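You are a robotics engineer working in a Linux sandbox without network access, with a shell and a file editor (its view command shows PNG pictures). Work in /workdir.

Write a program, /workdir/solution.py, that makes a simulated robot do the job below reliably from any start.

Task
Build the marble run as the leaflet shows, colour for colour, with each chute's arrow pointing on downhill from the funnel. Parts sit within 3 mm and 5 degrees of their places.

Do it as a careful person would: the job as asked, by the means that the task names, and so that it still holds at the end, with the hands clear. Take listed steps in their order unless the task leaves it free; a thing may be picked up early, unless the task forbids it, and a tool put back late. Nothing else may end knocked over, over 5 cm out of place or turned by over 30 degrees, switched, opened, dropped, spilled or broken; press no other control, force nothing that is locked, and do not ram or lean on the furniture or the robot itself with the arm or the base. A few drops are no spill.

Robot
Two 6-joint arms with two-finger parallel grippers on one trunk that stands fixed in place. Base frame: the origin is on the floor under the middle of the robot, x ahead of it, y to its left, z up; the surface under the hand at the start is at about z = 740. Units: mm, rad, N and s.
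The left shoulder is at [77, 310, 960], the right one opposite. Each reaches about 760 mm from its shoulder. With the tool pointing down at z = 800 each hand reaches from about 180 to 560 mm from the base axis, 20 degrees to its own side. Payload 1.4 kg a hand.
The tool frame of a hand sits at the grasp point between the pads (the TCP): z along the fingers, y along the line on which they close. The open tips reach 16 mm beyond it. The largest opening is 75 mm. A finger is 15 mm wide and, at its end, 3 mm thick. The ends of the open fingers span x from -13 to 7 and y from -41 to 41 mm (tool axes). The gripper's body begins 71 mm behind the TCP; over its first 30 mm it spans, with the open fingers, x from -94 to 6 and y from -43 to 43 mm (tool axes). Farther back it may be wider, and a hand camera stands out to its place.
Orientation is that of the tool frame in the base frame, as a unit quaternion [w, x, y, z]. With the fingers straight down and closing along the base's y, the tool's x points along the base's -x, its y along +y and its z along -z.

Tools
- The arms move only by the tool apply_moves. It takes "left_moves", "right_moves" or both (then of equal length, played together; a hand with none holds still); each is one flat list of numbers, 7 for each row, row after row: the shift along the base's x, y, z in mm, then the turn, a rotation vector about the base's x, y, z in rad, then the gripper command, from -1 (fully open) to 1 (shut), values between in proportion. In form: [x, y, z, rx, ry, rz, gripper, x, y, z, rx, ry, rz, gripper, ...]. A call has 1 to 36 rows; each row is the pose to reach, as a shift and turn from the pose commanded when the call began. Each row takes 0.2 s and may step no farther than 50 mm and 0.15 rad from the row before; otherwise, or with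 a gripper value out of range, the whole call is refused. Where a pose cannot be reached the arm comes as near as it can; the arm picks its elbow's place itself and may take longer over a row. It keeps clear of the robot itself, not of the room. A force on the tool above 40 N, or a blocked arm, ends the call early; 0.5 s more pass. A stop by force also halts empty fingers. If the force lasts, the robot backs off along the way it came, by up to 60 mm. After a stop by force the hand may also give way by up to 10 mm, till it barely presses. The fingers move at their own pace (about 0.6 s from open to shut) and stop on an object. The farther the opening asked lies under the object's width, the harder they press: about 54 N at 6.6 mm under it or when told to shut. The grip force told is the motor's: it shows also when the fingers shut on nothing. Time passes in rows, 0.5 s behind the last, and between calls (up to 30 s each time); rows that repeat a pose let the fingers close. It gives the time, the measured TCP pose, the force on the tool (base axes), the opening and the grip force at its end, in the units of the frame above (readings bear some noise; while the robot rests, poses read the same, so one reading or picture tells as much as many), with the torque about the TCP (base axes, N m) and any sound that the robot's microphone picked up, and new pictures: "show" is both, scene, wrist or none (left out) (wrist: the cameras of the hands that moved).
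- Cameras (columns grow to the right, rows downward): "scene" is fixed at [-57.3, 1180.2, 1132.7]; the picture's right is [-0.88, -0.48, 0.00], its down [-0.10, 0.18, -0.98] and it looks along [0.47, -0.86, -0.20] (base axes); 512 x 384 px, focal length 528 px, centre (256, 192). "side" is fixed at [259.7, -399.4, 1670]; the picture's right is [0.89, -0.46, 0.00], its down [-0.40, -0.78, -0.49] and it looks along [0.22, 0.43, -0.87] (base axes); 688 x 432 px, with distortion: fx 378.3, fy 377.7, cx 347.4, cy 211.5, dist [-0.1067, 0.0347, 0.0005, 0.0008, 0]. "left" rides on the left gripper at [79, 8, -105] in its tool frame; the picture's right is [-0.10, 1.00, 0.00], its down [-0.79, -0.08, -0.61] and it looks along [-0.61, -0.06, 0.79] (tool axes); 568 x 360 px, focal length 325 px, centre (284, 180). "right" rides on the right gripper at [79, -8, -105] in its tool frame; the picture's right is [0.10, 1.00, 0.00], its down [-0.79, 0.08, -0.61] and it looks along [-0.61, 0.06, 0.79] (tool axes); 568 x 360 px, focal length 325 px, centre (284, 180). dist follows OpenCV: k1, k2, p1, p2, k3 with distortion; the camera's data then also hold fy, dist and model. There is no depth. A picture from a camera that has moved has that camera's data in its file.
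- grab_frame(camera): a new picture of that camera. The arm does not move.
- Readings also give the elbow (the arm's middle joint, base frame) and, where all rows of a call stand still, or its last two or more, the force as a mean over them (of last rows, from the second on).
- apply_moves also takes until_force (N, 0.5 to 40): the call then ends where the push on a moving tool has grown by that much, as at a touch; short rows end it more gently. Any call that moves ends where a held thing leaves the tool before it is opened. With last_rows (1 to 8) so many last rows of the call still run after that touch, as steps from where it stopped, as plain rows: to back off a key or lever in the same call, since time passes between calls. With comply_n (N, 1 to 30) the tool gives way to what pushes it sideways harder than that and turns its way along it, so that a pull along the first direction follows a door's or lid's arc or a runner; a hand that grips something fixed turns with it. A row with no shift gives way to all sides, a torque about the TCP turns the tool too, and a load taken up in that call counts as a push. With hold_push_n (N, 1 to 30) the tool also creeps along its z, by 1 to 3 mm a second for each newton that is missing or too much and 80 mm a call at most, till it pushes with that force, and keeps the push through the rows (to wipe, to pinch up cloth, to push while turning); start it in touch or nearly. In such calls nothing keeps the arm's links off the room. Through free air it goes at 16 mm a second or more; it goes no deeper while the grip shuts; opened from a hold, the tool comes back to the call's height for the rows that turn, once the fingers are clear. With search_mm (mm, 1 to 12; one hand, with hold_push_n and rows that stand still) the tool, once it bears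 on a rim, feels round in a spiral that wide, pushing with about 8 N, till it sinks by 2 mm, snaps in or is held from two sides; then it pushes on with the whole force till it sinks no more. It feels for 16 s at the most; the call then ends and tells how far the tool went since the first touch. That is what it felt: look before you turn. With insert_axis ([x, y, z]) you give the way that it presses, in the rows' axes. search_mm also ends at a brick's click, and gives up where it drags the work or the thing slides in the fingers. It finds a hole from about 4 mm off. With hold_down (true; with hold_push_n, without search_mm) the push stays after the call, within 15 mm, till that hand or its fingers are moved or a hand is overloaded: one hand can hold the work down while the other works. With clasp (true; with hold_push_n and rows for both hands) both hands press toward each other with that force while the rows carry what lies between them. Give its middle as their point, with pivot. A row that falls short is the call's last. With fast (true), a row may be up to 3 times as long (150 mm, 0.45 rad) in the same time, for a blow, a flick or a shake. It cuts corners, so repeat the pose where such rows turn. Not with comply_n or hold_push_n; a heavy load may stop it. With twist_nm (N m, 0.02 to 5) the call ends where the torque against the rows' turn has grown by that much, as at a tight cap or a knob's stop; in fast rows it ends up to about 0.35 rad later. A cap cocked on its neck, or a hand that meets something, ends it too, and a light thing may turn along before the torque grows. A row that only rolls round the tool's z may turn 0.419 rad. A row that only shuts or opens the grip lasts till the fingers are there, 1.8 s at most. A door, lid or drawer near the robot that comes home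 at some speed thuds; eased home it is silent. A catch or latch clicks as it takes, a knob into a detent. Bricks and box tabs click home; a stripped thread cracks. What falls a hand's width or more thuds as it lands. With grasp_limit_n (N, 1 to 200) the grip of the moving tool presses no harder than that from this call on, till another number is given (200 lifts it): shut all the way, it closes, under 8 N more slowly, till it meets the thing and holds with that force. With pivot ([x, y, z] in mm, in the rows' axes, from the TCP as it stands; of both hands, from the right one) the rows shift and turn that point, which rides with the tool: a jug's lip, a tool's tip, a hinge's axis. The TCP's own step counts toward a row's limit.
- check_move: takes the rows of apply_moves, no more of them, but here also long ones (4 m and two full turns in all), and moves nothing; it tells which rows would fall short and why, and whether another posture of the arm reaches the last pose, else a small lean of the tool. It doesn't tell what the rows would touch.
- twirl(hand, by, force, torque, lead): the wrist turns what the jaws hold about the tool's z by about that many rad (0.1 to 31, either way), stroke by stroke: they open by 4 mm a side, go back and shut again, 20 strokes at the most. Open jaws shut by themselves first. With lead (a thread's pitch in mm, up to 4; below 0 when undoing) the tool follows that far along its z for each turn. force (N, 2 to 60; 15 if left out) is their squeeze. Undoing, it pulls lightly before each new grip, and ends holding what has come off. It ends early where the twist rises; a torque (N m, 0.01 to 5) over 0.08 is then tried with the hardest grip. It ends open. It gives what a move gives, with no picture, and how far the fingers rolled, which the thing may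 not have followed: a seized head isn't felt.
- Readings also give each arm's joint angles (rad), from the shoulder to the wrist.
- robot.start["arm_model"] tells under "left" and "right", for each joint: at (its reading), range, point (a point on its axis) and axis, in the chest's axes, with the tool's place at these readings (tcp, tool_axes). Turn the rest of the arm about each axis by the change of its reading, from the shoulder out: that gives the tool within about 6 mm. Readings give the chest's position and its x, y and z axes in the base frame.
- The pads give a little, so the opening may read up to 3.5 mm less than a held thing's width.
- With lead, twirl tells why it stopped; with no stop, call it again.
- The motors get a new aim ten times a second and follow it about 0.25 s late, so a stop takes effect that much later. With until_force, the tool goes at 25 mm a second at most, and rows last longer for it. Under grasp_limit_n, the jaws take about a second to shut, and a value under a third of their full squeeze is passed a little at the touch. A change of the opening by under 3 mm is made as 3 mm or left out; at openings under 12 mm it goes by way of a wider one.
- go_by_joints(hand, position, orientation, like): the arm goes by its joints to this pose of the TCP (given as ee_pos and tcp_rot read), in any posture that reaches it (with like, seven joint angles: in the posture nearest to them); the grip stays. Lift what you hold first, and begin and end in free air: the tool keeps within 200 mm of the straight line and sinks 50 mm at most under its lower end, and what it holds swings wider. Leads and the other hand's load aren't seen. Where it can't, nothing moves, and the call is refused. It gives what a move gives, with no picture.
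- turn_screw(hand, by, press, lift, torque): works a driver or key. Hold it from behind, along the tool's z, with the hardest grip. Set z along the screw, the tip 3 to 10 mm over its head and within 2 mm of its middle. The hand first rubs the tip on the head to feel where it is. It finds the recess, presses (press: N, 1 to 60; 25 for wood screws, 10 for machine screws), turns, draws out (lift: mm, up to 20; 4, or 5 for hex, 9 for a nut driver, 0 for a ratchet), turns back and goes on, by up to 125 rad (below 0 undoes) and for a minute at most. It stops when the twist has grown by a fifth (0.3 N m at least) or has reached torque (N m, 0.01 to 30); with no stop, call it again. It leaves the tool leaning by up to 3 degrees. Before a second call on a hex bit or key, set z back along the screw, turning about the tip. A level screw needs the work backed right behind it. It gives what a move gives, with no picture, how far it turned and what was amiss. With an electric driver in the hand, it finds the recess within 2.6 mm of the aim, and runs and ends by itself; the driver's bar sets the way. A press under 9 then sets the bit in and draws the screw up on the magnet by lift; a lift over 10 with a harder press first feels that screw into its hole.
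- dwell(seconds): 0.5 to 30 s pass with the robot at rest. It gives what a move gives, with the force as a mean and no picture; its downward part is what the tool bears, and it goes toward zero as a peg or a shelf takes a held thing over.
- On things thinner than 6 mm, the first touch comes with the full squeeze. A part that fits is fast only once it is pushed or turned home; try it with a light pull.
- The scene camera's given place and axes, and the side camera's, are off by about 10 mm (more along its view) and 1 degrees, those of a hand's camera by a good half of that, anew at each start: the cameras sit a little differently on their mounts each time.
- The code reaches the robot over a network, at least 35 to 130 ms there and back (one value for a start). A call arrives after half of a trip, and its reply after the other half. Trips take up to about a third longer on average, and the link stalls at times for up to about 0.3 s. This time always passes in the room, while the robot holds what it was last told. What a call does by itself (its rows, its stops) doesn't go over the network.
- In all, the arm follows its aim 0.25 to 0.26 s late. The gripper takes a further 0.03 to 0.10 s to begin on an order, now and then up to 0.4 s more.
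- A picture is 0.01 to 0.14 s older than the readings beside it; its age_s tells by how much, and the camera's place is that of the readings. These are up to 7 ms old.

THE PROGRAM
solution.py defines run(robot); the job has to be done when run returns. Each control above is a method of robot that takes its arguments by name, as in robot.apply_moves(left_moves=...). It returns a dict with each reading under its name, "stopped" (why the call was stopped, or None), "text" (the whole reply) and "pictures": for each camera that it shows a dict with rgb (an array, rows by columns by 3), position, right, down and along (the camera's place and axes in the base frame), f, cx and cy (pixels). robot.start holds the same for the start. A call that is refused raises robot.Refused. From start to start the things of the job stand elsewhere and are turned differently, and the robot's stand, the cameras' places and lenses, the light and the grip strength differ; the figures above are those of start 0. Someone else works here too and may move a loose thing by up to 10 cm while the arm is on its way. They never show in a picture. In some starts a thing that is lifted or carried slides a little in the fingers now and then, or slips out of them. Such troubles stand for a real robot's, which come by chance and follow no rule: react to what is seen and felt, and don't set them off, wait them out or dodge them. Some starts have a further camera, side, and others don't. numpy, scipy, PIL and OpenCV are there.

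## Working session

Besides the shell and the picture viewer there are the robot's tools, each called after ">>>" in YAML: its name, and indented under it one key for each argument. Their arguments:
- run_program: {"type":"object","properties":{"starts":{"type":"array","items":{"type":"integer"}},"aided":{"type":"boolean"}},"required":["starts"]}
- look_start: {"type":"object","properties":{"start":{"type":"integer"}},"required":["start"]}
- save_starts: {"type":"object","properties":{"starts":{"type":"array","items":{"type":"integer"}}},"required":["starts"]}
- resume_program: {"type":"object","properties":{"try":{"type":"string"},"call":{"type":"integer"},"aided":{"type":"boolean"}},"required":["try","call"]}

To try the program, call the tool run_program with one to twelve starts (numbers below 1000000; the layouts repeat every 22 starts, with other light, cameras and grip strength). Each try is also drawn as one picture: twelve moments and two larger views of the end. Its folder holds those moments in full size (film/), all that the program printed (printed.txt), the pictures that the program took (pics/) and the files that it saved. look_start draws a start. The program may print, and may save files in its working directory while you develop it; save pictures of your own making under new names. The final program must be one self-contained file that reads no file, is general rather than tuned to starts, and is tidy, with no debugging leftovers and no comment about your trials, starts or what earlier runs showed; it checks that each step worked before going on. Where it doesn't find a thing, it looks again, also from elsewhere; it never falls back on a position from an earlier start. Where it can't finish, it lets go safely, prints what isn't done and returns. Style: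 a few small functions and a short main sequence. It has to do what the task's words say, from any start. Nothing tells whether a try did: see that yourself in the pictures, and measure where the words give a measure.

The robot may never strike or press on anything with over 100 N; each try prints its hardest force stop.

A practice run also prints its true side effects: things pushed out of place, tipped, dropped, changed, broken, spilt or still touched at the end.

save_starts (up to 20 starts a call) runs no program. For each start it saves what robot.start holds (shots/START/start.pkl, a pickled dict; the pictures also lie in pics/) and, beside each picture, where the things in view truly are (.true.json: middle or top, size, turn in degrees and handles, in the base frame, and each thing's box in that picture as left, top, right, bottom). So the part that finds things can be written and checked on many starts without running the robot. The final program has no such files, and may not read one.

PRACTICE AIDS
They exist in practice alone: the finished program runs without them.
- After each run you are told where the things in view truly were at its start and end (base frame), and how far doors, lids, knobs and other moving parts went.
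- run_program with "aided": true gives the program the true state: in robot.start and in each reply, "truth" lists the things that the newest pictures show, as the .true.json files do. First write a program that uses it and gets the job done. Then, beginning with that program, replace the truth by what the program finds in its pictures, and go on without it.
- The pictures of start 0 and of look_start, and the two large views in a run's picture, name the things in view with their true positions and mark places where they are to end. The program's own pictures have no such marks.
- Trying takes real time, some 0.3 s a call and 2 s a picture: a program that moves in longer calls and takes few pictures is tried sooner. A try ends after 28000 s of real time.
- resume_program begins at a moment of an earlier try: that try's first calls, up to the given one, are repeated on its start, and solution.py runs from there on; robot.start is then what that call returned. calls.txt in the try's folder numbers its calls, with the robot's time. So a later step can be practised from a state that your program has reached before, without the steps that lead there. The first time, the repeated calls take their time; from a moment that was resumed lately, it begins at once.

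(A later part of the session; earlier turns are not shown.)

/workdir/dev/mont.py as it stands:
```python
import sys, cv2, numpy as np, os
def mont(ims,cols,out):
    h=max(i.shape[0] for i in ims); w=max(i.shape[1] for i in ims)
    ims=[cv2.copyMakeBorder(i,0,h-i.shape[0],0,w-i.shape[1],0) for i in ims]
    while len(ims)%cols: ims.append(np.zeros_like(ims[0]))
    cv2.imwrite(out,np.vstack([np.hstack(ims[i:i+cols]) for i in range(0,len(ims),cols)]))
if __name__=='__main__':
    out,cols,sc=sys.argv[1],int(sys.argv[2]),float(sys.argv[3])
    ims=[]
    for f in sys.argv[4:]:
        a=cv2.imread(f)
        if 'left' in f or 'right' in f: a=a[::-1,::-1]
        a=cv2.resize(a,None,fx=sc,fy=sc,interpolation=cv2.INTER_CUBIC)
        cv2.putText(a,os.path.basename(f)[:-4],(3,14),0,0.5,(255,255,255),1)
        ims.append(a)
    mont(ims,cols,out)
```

>>> run_program:
  starts: [3000,3001,3002,3003,3004,3005,3006,3007,3008,3009,3010]
  aided: false

```text
start 3000: the program ran to its end; ended at 842 s after 469 calls; force stops 0; side effects: none; picture: runs/038_start3000/film.png
truly, at the start (base frame, mm): marble run base middle [590.0, 24.0, 755.0], turned -89.0 degrees; red column middle [472.0, 232.0, 769.0], turned -67.0 degrees; red column middle [750.0, -21.0, 769.0], turned -117.0 degrees; red column middle [514.0, 379.0, 769.0], turned -119.0 degrees; blue column middle [407.0, -39.0, 769.0], turned -58.0 degrees; blue column middle [439.0, 325.0, 769.0], turned -106.0 degrees; yellow column middle [403.0, -139.0, 769.0], turned -82.0 degrees; green column middle [532.0, 171.0, 769.0], turned -87.0 degrees; orange chute middle [602.0, 274.0, 769.0], turned -91.0 degrees; purple chute middle [550.0, -200.0, 769.0], turned 92.0 degrees; teal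 chute middle [617.0, -174.0, 769.0], turned -99.0 degrees; yellow funnel middle [721.0, 204.0, 768.0], turned -101.0 degrees; pink turret middle [482.0, -169.0, 768.0], turned -101.0 degrees; pink turret middle [525.0, 314.0, 768.0], turned -104.0 degrees; pink turret middle [764.0, -168.0, 768.0], turned -91.0 degrees
truly, at the end (base frame, mm): marble run base middle [564.0, 31.0, 755.0], turned -99.0 degrees; red column middle [627.0, 77.0, 837.0], turned -94.0 degrees; red column middle [627.0, 77.0, 789.0], turned -135.0 degrees; red column middle [626.0, 78.0, 885.0], turned -156.0 degrees; blue column middle [611.0, -31.0, 837.0], turned -77.0 degrees; blue column middle [611.0, -31.0, 789.0], turned -142.0 degrees; yellow column middle [502.0, -14.0, 789.0], turned -79.0 degrees; green column middle [519.0, 94.0, 789.0], turned -99.0 degrees; orange chute middle [619.0, 23.0, 933.0], turned -98.0 degrees; purple chute middle [557.0, -23.0, 885.0], turned 171.0 degrees; teal chute middle [511.0, 40.0, 837.0], turned 81.0 degrees; yellow funnel middle [627.0, 78.0, 980.0], turned -111.0 degrees; pink turret middle [611.0, -32.0, 980.0], turned -92.0 degrees; pink turret middle [519.0, 94.0, 884.0], turned -133.0 degrees; pink turret middle [502.0, -15.0, 932.0], turned -72.0 degrees

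start 3001: the program ran to its end; ended at 780 s after 432 calls; force stops 0; side effects: none; picture: runs/038_start3001/film.png
truly, at the start (base frame, mm): marble run base middle [631.0, 60.0, 755.0], turned -96.0 degrees; red column middle [470.0, 214.0, 769.0], turned -69.0 degrees; red column middle [716.0, -87.0, 769.0], turned -82.0 degrees; red column middle [471.0, 356.0, 769.0], turned -105.0 degrees; blue column middle [463.0, 1.0, 769.0], turned -88.0 degrees; blue column middle [535.0, 358.0, 769.0], turned -72.0 degrees; yellow column middle [400.0, -250.0, 769.0], turned -74.0 degrees; green column middle [539.0, 232.0, 769.0], turned -96.0 degrees; orange chute middle [614.0, 265.0, 769.0], turned -101.0 degrees; purple chute middle [535.0, -205.0, 769.0], turned 77.0 degrees; teal chute middle [616.0, -198.0, 769.0], turned -85.0 degrees; yellow funnel middle [708.0, 256.0, 768.0], turned -92.0 degrees; pink turret middle [406.0, -86.0, 768.0], turned -74.0 degrees; pink turret middle [540.0, 290.0, 768.0], turned -90.0 degrees; pink turret middle [738.0, -221.0, 768.0], turned -77.0 degrees
truly, at the end (base frame, mm): marble run base middle [602.0, 48.0, 755.0], turned -99.0 degrees; red column middle [665.0, 94.0, 837.0], turned -78.0 degrees; red column middle [665.0, 93.0, 885.0], turned -78.0 degrees; red column middle [665.0, 93.0, 789.0], turned -140.0 degrees; blue column middle [648.0, -15.0, 789.0], turned -97.0 degrees; blue column middle [648.0, -15.0, 837.0], turned -112.0 degrees; yellow column middle [539.0, 2.0, 789.0], turned -50.0 degrees; green column middle [556.0, 111.0, 789.0], turned -145.0 degrees; orange chute middle [656.0, 39.0, 933.0], turned -99.0 degrees; purple chute middle [593.0, -6.0, 885.0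], turned 170.0 degrees; teal chute middle [547.0, 56.0, 837.0], turned 81.0 degrees; yellow funnel middle [665.0, 93.0, 980.0], turned -111.0 degrees; pink turret middle [539.0, 3.0, 932.0], turned -56.0 degrees; pink turret middle [556.0, 110.0, 884.0], turned -111.0 degrees; pink turret middle [649.0, -15.0, 980.0], turned -55.0 degrees

start 3002: the program ran to its end; ended at 765 s after 422 calls; force stops 0; side effects: none; picture: runs/038_start3002/film.png
truly, at the start (base frame, mm): marble run base middle [580.0, 50.0, 755.0], turned -69.0 degrees; red column middle [465.0, 215.0, 769.0], turned -110.0 degrees; red column middle [694.0, -130.0, 769.0], turned -125.0 degrees; red column middle [525.0, 370.0, 769.0], turned -93.0 degrees; blue column middle [406.0, 8.0, 769.0], turned -100.0 degrees; blue column middle [402.0, 280.0, 769.0], turned -107.0 degrees; yellow column middle [450.0, -252.0, 769.0], turned -90.0 degrees; green column middle [533.0, 210.0, 769.0], turned -105.0 degrees; orange chute middle [617.0, 270.0, 769.0], turned -99.0 degrees; purple chute middle [548.0, -212.0, 769.0], turned 100.0 degrees; teal chute middle [619.0, -171.0, 769.0], turned -84.0 degrees; yellow funnel middle [718.0, 243.0, 768.0], turned -88.0 degrees; pink turret middle [418.0, -88.0, 768.0], turned -94.0 degrees; pink turret middle [542.0, 277.0, 768.0], turned -91.0 degrees; pink turret middle [704.0, -220.0, 768.0], turned -100.0 degrees
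truly, at the end (base frame, mm): marble run base middle [558.0, 30.0, 755.0], turned -75.0 degrees; red column middle [596.0, 98.0, 837.0], turned -125.0 degrees; red column middle [595.0, 98.0, 885.0], turned -78.0 degrees; red column middle [596.0, 98.0, 789.0], turned -125.0 degrees; blue column middle [625.0, -8.0, 789.0], turned -90.0 degrees; blue column middle [626.0, -8.0, 837.0], turned -140.0 degrees; yellow column middle [520.0, -37.0, 789.0], turned -76.0 degrees; green column middle [490.0, 69.0, 789.0], turned -117.0 degrees; orange chute middle [611.0, 46.0, 933.0], turned -74.0 degrees; purple chute middle [573.0, -22.0, 885.0], turned -164.0 degrees; teal chute middle [505.0, 16.0, 837.0], turned 106.0 degrees; yellow funnel middle [596.0, 98.0, 980.0], turned -107.0 degrees; pink turret middle [520.0, -37.0, 932.0], turned -102.0 degrees; pink turret middle [489.0, 69.0, 884.0], turned -121.0 degrees; pink turret middle [626.0, -7.0, 980.0], turned -81.0 degrees

start 3003: the program ran to its end; ended at 812 s after 475 calls; force stops 0; side effects: none; picture: runs/038_start3003/film.png
truly, at the start (base frame, mm): marble run base middle [570.0, 57.0, 755.0], turned -80.0 degrees; red column middle [485.0, 223.0, 769.0], turned -74.0 degrees; red column middle [689.0, -93.0, 769.0], turned -119.0 degrees; red column middle [534.0, 356.0, 769.0], turned -91.0 degrees; blue column middle [450.0, -126.0, 769.0], turned -118.0 degrees; blue column middle [409.0, 284.0, 769.0], turned -83.0 degrees; yellow column middle [450.0, -257.0, 769.0], turned -64.0 degrees; green column middle [559.0, 213.0, 769.0], turned -96.0 degrees; orange chute middle [626.0, 288.0, 769.0], turned -95.0 degrees; purple chute middle [543.0, -212.0,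 769.0], turned 86.0 degrees; teal chute middle [625.0, -149.0, 769.0], turned -88.0 degrees; yellow funnel middle [706.0, 225.0, 768.0], turned -90.0 degrees; pink turret middle [417.0, -190.0, 768.0], turned -92.0 degrees; pink turret middle [493.0, 287.0, 768.0], turned -92.0 degrees; pink turret middle [712.0, -224.0, 768.0], turned -111.0 degrees
truly, at the end (base frame, mm): marble run base middle [539.0, 55.0, 755.0], turned -90.0 degrees; red column middle [594.0, 110.0, 837.0], turned -95.0 degrees; red column middle [594.0, 110.0, 885.0], turned -83.0 degrees; red column middle [594.0, 110.0, 789.0], turned -125.0 degrees; blue column middle [594.0, 1.0, 837.0], turned -99.0 degrees; blue column middle [595.0, 1.0, 789.0], turned -115.0 degrees; yellow column middle [484.0, 0.0, 789.0], turned -33.0 degrees; green column middle [483.0, 110.0, 789.0], turned -120.0 degrees; orange chute middle [594.0, 56.0, 933.0], turned -90.0 degrees; purple chute middle [539.0, 1.0, 885.0], turned -180.0 degrees; teal chute middle [484.0, 55.0, 837.0], turned 90.0 degrees; yellow funnel middle [593.0, 111.0, 980.0], turned -93.0 degrees; pink turret middle [484.0, 1.0, 932.0], turned -75.0 degrees; pink turret middle [484.0, 109.0, 884.0], turned -113.0 degrees; pink turret middle [594.0, 1.0, 980.0], turned -95.0 degrees

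start 3004: the program ran to its end; ended at 718 s after 384 calls; force stops 0; side effects: none; picture: runs/038_start3004/film.png
truly, at the start (base frame, mm): marble run base middle [560.0, 50.0, 755.0], turned -96.0 degrees; red column middle [411.0, 226.0, 769.0], turned -94.0 degrees; red column middle [703.0, -107.0, 769.0], turned -115.0 degrees; red column middle [525.0, 365.0, 769.0], turned -108.0 degrees; blue column middle [404.0, -5.0, 769.0], turned -94.0 degrees; blue column middle [462.0, 308.0, 769.0], turned -87.0 degrees; yellow column middle [426.0, -289.0, 769.0], turned -78.0 degrees; green column middle [507.0, 218.0, 769.0], turned -86.0 degrees; orange chute middle [623.0, 291.0, 769.0], turned -97.0 degrees; purple chute middle [536.0, -174.0, 769.0], turned 90.0 degrees; teal chute middle [625.0, -150.0, 769.0], turned -96.0 degrees; yellow funnel middle [731.0, 162.0, 768.0], turned -78.0 degrees; pink turret middle [447.0, -131.0, 768.0], turned -71.0 degrees; pink turret middle [547.0, 287.0, 768.0], turned -114.0 degrees; pink turret middle [724.0, -181.0, 768.0], turned -102.0 degrees
truly, at the end (base frame, mm): marble run base middle [561.0, 48.0, 755.0], turned -95.0 degrees; red column middle [620.0, 99.0, 789.0], turned -101.0 degrees; red column middle [619.0, 99.0, 885.0], turned -129.0 degrees; red column middle [620.0, 99.0, 837.0], turned -135.0 degrees; blue column middle [613.0, -11.0, 837.0], turned -106.0 degrees; blue column middle [612.0, -11.0, 789.0], turned -122.0 degrees; yellow column middle [502.0, -2.0, 789.0], turned -33.0 degrees; green column middle [511.0, 107.0, 789.0], turned -94.0 degrees; orange chute middle [616.0, 45.0, 933.0], turned -93.0 degrees; purple chute middle [558.0, -7.0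, 885.0], turned 176.0 degrees; teal chute middle [507.0, 52.0, 837.0], turned 85.0 degrees; yellow funnel middle [620.0, 99.0, 980.0], turned -92.0 degrees; pink turret middle [503.0, -2.0, 932.0], turned -46.0 degrees; pink turret middle [512.0, 107.0, 884.0], turned -139.0 degrees; pink turret middle [614.0, -10.0, 980.0], turned -80.0 degrees
Trouble: the teal chute is not where it was

start 3005: the program ran to its end; ended at 793 s after 457 calls; force stops 0; side effects: none; picture: runs/038_start3005/film.png
truly, at the start (base frame, mm): marble run base middle [619.0, 19.0, 755.0], turned -83.0 degrees; red column middle [428.0, 185.0, 769.0], turned -92.0 degrees; red column middle [712.0, -142.0, 769.0], turned -120.0 degrees; red column middle [462.0, 304.0, 769.0], turned -101.0 degrees; blue column middle [410.0, -69.0, 769.0], turned -91.0 degrees; blue column middle [440.0, 249.0, 769.0], turned -91.0 degrees; yellow column middle [455.0, -359.0, 769.0], turned -120.0 degrees; green column middle [426.0, 107.0, 769.0], turned -78.0 degrees; orange chute middle [601.0, 261.0, 769.0], turned -93.0 degrees; purple chute middle [522.0, -253.0, 769.0], turned 92.0 degrees; teal chute middle [585.0, -261.0, 769.0], turned -90.0 degrees; yellow funnel middle [683.0, 231.0, 768.0], turned -93.0 degrees; pink turret middle [444.0, -280.0, 768.0], turned -88.0 degrees; pink turret middle [498.0, 207.0, 768.0], turned -83.0 degrees; pink turret middle [690.0, -277.0, 768.0], turned -62.0 degrees
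truly, at the end (base frame, mm): marble run base middle [588.0, 25.0, 755.0], turned -93.0 degrees; red column middle [646.0, 76.0, 837.0], turned -101.0 degrees; red column middle [646.0, 76.0, 789.0], turned -99.0 degrees; red column middle [645.0, 77.0, 885.0], turned -122.0 degrees; blue column middle [640.0, -33.0, 789.0], turned -104.0 degrees; blue column middle [640.0, -33.0, 837.0], turned -128.0 degrees; yellow column middle [530.0, -27.0, 789.0], turned -93.0 degrees; green column middle [537.0, 83.0, 789.0], turned -93.0 degrees; orange chute middle [642.0, 22.0, 933.0], turned -93.0 degrees; purple chute middle [584.0, -30.0, 885.0], turned 177.0 degrees; teal chute middle [534.0, 28.0, 837.0], turned 87.0 degrees; yellow funnel middle [645.0, 77.0, 980.0], turned -107.0 degrees; pink turret middle [529.0, -27.0, 932.0], turned -51.0 degrees; pink turret middle [640.0, -32.0, 980.0], turned -112.0 degrees; pink turret middle [537.0, 83.0, 884.0], turned -27.0 degrees

start 3006: the program ran to its end; ended at 935 s after 512 calls; force stops 0; side effects: none; picture: runs/038_start3006/film.png
truly, at the start (base frame, mm): marble run base middle [612.0, 59.0, 755.0], turned -74.0 degrees; red column middle [437.0, 202.0, 769.0], turned -121.0 degrees; red column middle [722.0, -105.0, 769.0], turned -118.0 degrees; red column middle [454.0, 358.0, 769.0], turned -99.0 degrees; blue column middle [409.0, -83.0, 769.0], turned -56.0 degrees; blue column middle [455.0, 286.0, 769.0], turned -120.0 degrees; yellow column middle [566.0, -321.0, 769.0], turned -60.0 degrees; green column middle [545.0, 225.0, 769.0], turned -80.0 degrees; orange chute middle [631.0, 300.0, 769.0], turned -89.0 degrees; purple chute middle [541.0, -185.0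, 769.0], turned 75.0 degrees; teal chute middle [633.0, -198.0, 769.0], turned -90.0 degrees; yellow funnel middle [728.0, 284.0, 768.0], turned -106.0 degrees; pink turret middle [444.0, -211.0, 768.0], turned -82.0 degrees; pink turret middle [567.0, 322.0, 768.0], turned -100.0 degrees; pink turret middle [744.0, -203.0, 768.0], turned -76.0 degrees
truly, at the end (base frame, mm): marble run base middle [592.0, 71.0, 755.0], turned -76.0 degrees; red column middle [632.0, 138.0, 789.0], turned -124.0 degrees; red column middle [632.0, 139.0, 885.0], turned -88.0 degrees; red column middle [632.0, 139.0, 837.0], turned -124.0 degrees; blue column middle [659.0, 32.0, 789.0], turned -37.0 degrees; blue column middle [660.0, 32.0, 837.0], turned -148.0 degrees; yellow column middle [553.0, 5.0, 789.0], turned -31.0 degrees; green column middle [525.0, 112.0, 789.0], turned -80.0 degrees; orange chute middle [646.0, 86.0, 933.0], turned -76.0 degrees; purple chute middle [606.0, 19.0, 885.0], turned -166.0 degrees; teal chute middle [539.0, 59.0, 837.0], turned 105.0 degrees; yellow funnel middle [633.0, 140.0, 980.0], turned -108.0 degrees; pink turret middle [659.0, 32.0, 980.0], turned -57.0 degrees; pink turret middle [525.0, 112.0, 884.0], turned -125.0 degrees; pink turret middle [553.0, 6.0, 932.0], turned -54.0 degrees
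Trouble: the green column is not where it was

start 3007: the program ran to its end; ended at 669 s after 366 calls; force stops 0; side effects: none; picture: runs/038_start3007/film.png
truly, at the start (base frame, mm): marble run base middle [531.0, -100.0, 755.0], turned -77.0 degrees; red column middle [352.0, 49.0, 769.0], turned -75.0 degrees; red column middle [709.0, -245.0, 769.0], turned -80.0 degrees; red column middle [561.0, 272.0, 769.0], turned -67.0 degrees; blue column middle [368.0, -196.0, 769.0], turned -74.0 degrees; blue column middle [426.0, 199.0, 769.0], turned -112.0 degrees; yellow column middle [439.0, -397.0, 769.0], turned -99.0 degrees; green column middle [413.0, 67.0, 769.0], turned -88.0 degrees; orange chute middle [564.0, 137.0, 769.0], turned -97.0 degrees; purple chute middle [507.0, -377.0, 769.0], turned 90.0 degrees; teal chute middle [570.0, -341.0, 769.0], turned -92.0 degrees; yellow funnel middle [661.0, 106.0, 768.0], turned -80.0 degrees; pink turret middle [376.0, -269.0, 768.0], turned -66.0 degrees; pink turret middle [461.0, 129.0, 768.0], turned -89.0 degrees; pink turret middle [656.0, -343.0, 768.0], turned -115.0 degrees
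truly, at the end (base frame, mm): marble run base middle [531.0, -100.0, 755.0], turned -77.0 degrees; red column middle [572.0, -33.0, 837.0], turned -89.0 degrees; red column middle [572.0, -34.0, 885.0], turned -55.0 degrees; red column middle [572.0, -34.0, 789.0], turned -94.0 degrees; blue column middle [597.0, -141.0, 789.0], turned -82.0 degrees; blue column middle [597.0, -140.0, 837.0], turned -138.0 degrees; yellow column middle [490.0, -166.0, 789.0], turned -67.0 degrees; green column middle [465.0, -58.0, 789.0], turned -90.0 degrees; orange chute middle [584.0, -87.0, 933.0], turned -77.0 degrees; purple chute middle [543.0, -153.0, 885.0], turned -167.0 degrees; teal chute middle [477.0, -112.0, 837.0], turned 103.0 degrees; yellow funnel middle [571.0, -33.0, 980.0], turned -101.0 degrees; pink turret middle [490.0, -165.0, 932.0], turned -49.0 degrees; pink turret middle [464.0, -58.0, 884.0], turned -110.0 degrees; pink turret middle [597.0, -140.0, 980.0], turned -97.0 degrees

start 3008: the program ran to its end; ended at 722 s after 394 calls; force stops 0; side effects: none; picture: runs/038_start3008/film.png
truly, at the start (base frame, mm): marble run base middle [563.0, 45.0, 755.0], turned -72.0 degrees; red column middle [443.0, 222.0, 769.0], turned -105.0 degrees; red column middle [737.0, -93.0, 769.0], turned -78.0 degrees; red column middle [482.0, 358.0, 769.0], turned -93.0 degrees; blue column middle [441.0, -129.0, 769.0], turned -96.0 degrees; blue column middle [400.0, 278.0, 769.0], turned -91.0 degrees; yellow column middle [539.0, -321.0, 769.0], turned -127.0 degrees; green column middle [555.0, 220.0, 769.0], turned -82.0 degrees; orange chute middle [615.0, 323.0, 769.0], turned -96.0 degrees; purple chute middle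 [540.0, -185.0, 769.0], turned 104.0 degrees; teal chute middle [617.0, -172.0, 769.0], turned -93.0 degrees; yellow funnel middle [707.0, 265.0, 768.0], turned -80.0 degrees; pink turret middle [447.0, -236.0, 768.0], turned -96.0 degrees; pink turret middle [539.0, 293.0, 768.0], turned -81.0 degrees; pink turret middle [687.0, -245.0, 768.0], turned -67.0 degrees
truly, at the end (base frame, mm): marble run base middle [534.0, 42.0, 755.0], turned -81.0 degrees; red column middle [580.0, 104.0, 837.0], turned -121.0 degrees; red column middle [579.0, 104.0, 885.0], turned -65.0 degrees; red column middle [580.0, 104.0, 789.0], turned -121.0 degrees; blue column middle [597.0, -4.0, 789.0], turned -75.0 degrees; blue column middle [597.0, -4.0, 837.0], turned -124.0 degrees; yellow column middle [487.0, -22.0, 789.0], turned -87.0 degrees; green column middle [471.0, 87.0, 789.0], turned -115.0 degrees; orange chute middle [588.0, 50.0, 933.0], turned -80.0 degrees; purple chute middle [543.0, -13.0, 885.0], turned -171.0 degrees; teal chute middle [480.0, 33.0, 837.0], turned 99.0 degrees; yellow funnel middle [579.0, 104.0, 980.0], turned -89.0 degrees; pink turret middle [489.0, -21.0, 932.0], turned -75.0 degrees; pink turret middle [471.0, 87.0, 884.0], turned -111.0 degrees; pink turret middle [598.0, -4.0, 980.0], turned -44.0 degrees

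start 3009: the program ran to its end; ended at 768 s after 435 calls; force stops 0; side effects: none; picture: runs/038_start3009/film.png
truly, at the start (base frame, mm): marble run base middle [609.0, 50.0, 755.0], turned -109.0 degrees; red column middle [462.0, 233.0, 769.0], turned -92.0 degrees; red column middle [690.0, -129.0, 769.0], turned -87.0 degrees; red column middle [528.0, 391.0, 769.0], turned -82.0 degrees; blue column middle [433.0, -44.0, 769.0], turned -97.0 degrees; blue column middle [438.0, 327.0, 769.0], turned -57.0 degrees; yellow column middle [459.0, -250.0, 769.0], turned -69.0 degrees; green column middle [547.0, 233.0, 769.0], turned -98.0 degrees; orange chute middle [608.0, 331.0, 769.0], turned -96.0 degrees; purple chute middle [533.0, -180.0, 769.0], turned 101.0 degrees; teal chute middle [604.0, -185.0, 769.0], turned -84.0 degrees; yellow funnel middle [760.0, 249.0, 768.0], turned -86.0 degrees; pink turret middle [414.0, -175.0, 768.0], turned -71.0 degrees; pink turret middle [521.0, 320.0, 768.0], turned -117.0 degrees; pink turret middle [702.0, -247.0, 768.0], turned -70.0 degrees
truly, at the end (base frame, mm): marble run base middle [584.0, 45.0, 755.0], turned -114.0 degrees; red column middle [656.0, 73.0, 789.0], turned -110.0 degrees; red column middle [656.0, 74.0, 885.0], turned -99.0 degrees; red column middle [656.0, 74.0, 837.0], turned -111.0 degrees; blue column middle [611.0, -27.0, 837.0], turned -109.0 degrees; blue column middle [611.0, -27.0, 789.0], turned -88.0 degrees; yellow column middle [511.0, 17.0, 789.0], turned -46.0 degrees; green column middle [556.0, 119.0, 789.0], turned -114.0 degrees; orange chute middle [633.0, 23.0, 933.0], turned -114.0 degrees; purple chute middle [560.0, -4.0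, 885.0], turned 156.0 degrees; teal chute middle [533.0, 68.0, 837.0], turned 66.0 degrees; yellow funnel middle [655.0, 74.0, 980.0], turned -104.0 degrees; pink turret middle [510.0, 19.0, 932.0], turned -48.0 degrees; pink turret middle [555.0, 118.0, 884.0], turned -132.0 degrees; pink turret middle [611.0, -27.0, 980.0], turned -49.0 degrees

start 3010: the program ran to its end; ended at 934 s after 530 calls; force stops 0; side effects: none; picture: runs/038_start3010/film.png
truly, at the start (base frame, mm): marble run base middle [604.0, 16.0, 755.0], turned -86.0 degrees; red column middle [409.0, 70.0, 769.0], turned -72.0 degrees; red column middle [683.0, -131.0, 769.0], turned -75.0 degrees; red column middle [431.0, 180.0, 769.0], turned -105.0 degrees; blue column middle [433.0, -149.0, 769.0], turned -126.0 degrees; blue column middle [554.0, 320.0, 769.0], turned -58.0 degrees; yellow column middle [506.0, -366.0, 769.0], turned -57.0 degrees; green column middle [552.0, 168.0, 769.0], turned -74.0 degrees; orange chute middle [625.0, 217.0, 769.0], turned -85.0 degrees; purple chute middle [537.0, -239.0, 769.0], turned 99.0 degrees; teal chute middle [608.0, -175.0, 769.0], turned -84.0 degrees; yellow funnel middle [731.0, 199.0, 768.0], turned -90.0 degrees; pink turret middle [414.0, -227.0, 768.0], turned -93.0 degrees; pink turret middle [508.0, 249.0, 768.0], turned -88.0 degrees; pink turret middle [665.0, -301.0, 768.0], turned -114.0 degrees
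truly, at the end (base frame, mm): marble run base middle [587.0, 18.0, 755.0], turned -94.0 degrees; red column middle [645.0, 69.0, 837.0], turned -61.0 degrees; red column middle [645.0, 69.0, 885.0], turned -27.0 degrees; red column middle [646.0, 68.0, 789.0], turned -114.0 degrees; blue column middle [639.0, -41.0, 789.0], turned -104.0 degrees; blue column middle [639.0, -41.0, 837.0], turned -82.0 degrees; yellow column middle [529.0, -34.0, 789.0], turned -34.0 degrees; green column middle [535.0, 76.0, 789.0], turned -94.0 degrees; orange chute middle [641.0, 14.0, 933.0], turned -93.0 degrees; purple chute middle [584.0, -37.0, 885.0], turned 176.0 degrees; teal chute middle [532.0, 22.0, 837.0], turned 87.0 degrees; yellow funnel middle [644.0, 68.0, 980.0], turned -97.0 degrees; pink turret middle [535.0, 76.0, 884.0], turned -64.0 degrees; pink turret middle [638.0, -41.0, 980.0], turned -117.0 degrees; pink turret middle [529.0, -33.0, 932.0], turned -82.0 degrees
```

```bash
cd /workdir; export OPENBLAS_NUM_THREADS=1; cat dev/fin4.py; cat > tmp/ends2.txt <<'E'
3000 564 31 -99  627 77 611 -31 502 -14 519 94  611 -31 627 77  511 40  626 78  557 -23  619 23  611 -32 519 94 502 -15 627 78
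3001 602 48 -99  665 93 648 -15 539 2 556 111  648 -15 665 94  547 56  665 93  593 -6  656 39  649 -15 556 110 539 3 665 93
3002 558 30 -75  596 98 625 -8 520 -37 490 69  626 -8 596 98  505 16  595 98  573 -22  611 46  626 -7 489 69 520 -37 596 98
3003 539 55 -90  594 110 595 1 484 0 483 110  594 1 594 110  484 55  594 110  539 1  594 56  594 1 484 109 484 1 593 111
3004 561 48 -95  620 99 612 -11 502 -2 511 107  613 -11 620 99  507 52  619 99  558 -7  616 45  614 -10 512 107 503 -2 620 99
3005 588 25 -93  646 76 640 -33 530 -27 537 83  640 -33 646 76  534 28  645 77  584 -30  642 22  640 -32 537 83 529 -27 645 77
3006 592 71 -76  632 138 659 32 553 5 525 112  660 32 632 139  539 59  632 139  606 19  646 86  659 32 525 112 553 6 633 140
3007 531 -100 -77  572 -34 597 -141 490 -166 465 -58  597 -140 572 -33  477 -112  572 -34  543 -153  584 -87  597 -140 464 -58 490 -165 571 -33
3008 534 42 -81  580 104 597 -4 487 -22 471 87  597 -4 580 104  480 33  579 104  543 -13  588 50  598 -4 471 87 489 -21 579 104
3009 584 45 -114  656 73 611 -27 511 17 556 119  611 -27 656 74  533 68  656 74  560 -4  633 23  611 -27 555 118 510 19 655 74
3010 587 18 -94  646 68 639 -41 529 -34 535 76  639 -41 645 69  532 22  645 69  584 -37  641 14  638 -41 535 76 529 -33 644 68
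E
python dev/fin4.py tmp/ends2.txt; ls runs/038_start3006 runs/038_start3006/pics | head -20; python - <<'E'
import cv2,glob,numpy as np,sys
sys.path.insert(0,'dev')
from mont import mont
ims=[]
for f in sorted(glob.glob('runs/038_*/film.png')):
    a=cv2.imread(f); b=a[400:600,960:1280]; b=cv2.resize(b,None,fx=1.1,fy=1.1); cv2.putText(b,f[14:18],(60,16),0,.5,(0,255,255)); ims.append(b)
mont(ims,4,'tmp/m.png')
E
```

```text
"""fin4.py file: compact end states 'name bx by byaw | x y (in PLACES order)'; offsets against the base as told and as fitted."""
import sys
exec(open('src/a_geometry.py').read()); np.set_printoptions(precision=1,suppress=True,linewidth=220)
S=np.array([seat(p)[:2,3] for p in PLACES]); A=[]
for l in open(sys.argv[1]):
    n,*v=l.split(); v=np.array(v,float); P=v[3:].reshape(-1,2)
    def off(b): return P-(S@turn(Z,np.radians(b[2]))[:2,:2].T+b[:2])
    r=least_squares(lambda b:np.r_[(b-v[:3])/.29,off(b)[:4].ravel()/.45],v[:3],bounds=(v[:3]-.5,v[:3]+.5)).x
    A.append(off(r)); print(n,'told max %.1f'%norm(off(v[:3]),axis=1).max(),'fitted',norm(off(r),axis=1))
print('mean x',np.mean(A,0)[:,0]); print('mean y',np.mean(A,0)[:,1]); print('sd x  ',np.std(A,0)[:,0]); print('sd y  ',np.std(A,0)[:,1])
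3000 told max 1.6 fitted [0.3 0.8 0.7 0.4 0.8 0.3 0.9 1.5 1.  0.2 0.8 0.4 0.5 0.8]
3001 told max 1.3 fitted [0.6 0.3 0.2 0.4 0.3 0.5 0.8 0.6 0.6 0.4 1.3 0.8 0.9 0.6]
3002 told max 2.0 fitted [0.3 0.5 0.7 0.3 0.6 0.3 0.3 1.3 0.9 1.1 1.3 1.3 0.7 0.3]
3003 told max 1.4 fitted [0.5 0.9 0.3 0.7 0.6 0.5 0.1 0.5 0.9 0.6 0.6 0.9 1.2 0.9]
3004 told max 3.4 fitted [0.6 0.4 0.3 0.5 1.4 0.6 0.9 1.4 1.3 1.2 2.6 1.3 1.1 0.6]
3005 told max 1.2 fitted [0.6 0.3 0.1 0.6 0.3 0.6 0.8 1.3 1.  1.1 1.2 0.6 1.1 1.3]
3006 told max 2.5 fitted [0.3 0.4 0.8 0.8 1.1 0.7 1.  0.7 0.9 1.2 0.4 0.8 1.5 2. ]
3007 told max 1.6 fitted [0.3 0.1 0.3 0.6 1.1 0.9 0.5 0.3 0.6 0.8 1.1 1.2 0.8 1.5]
3008 told max 1.7 fitted [0.5 0.4 1.2 0.4 0.4 0.5 0.5 0.8 0.7 0.2 1.3 0.4 1.  0.8]
3009 told max 2.3 fitted [0.4 0.6 0.6 1.  0.6 1.  0.5 1.  1.5 0.9 0.6 0.9 1.8 1.6]
3010 told max 2.0 fitted [0.9 0.5 0.4 0.8 0.5 0.6 0.9 0.6 0.5 1.  0.5 0.8 0.8 1.8]
mean x [-0.1  0.2  0.1 -0.1  0.4 -0.2  0.1 -0.6  0.1 -0.3  0.5 -0.2  0.2 -0.6]
mean y [-0.3  0.2 -0.   0.2  0.3  0.2  0.2  0.2  0.4  0.4  0.5 -0.1  0.6  0.4]
sd x   [0.3 0.4 0.4 0.4 0.5 0.3 0.5 0.6 0.8 0.5 0.8 0.8 0.7 0.7]
sd y   [0.3 0.2 0.4 0.4 0.3 0.5 0.4 0.5 0.4 0.5 0.5 0.5 0.6 0.7]
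runs/038_start3006:
calls.txt
film
film.png
pics
printed.txt
solution.py

runs/038_start3006/pics:
000_left.json
000_left.png
000_right.json
000_right.png
000_scene.json
000_scene.png
000_side.json
000_side.png
008_left.json
008_left.png
011_left.json
```

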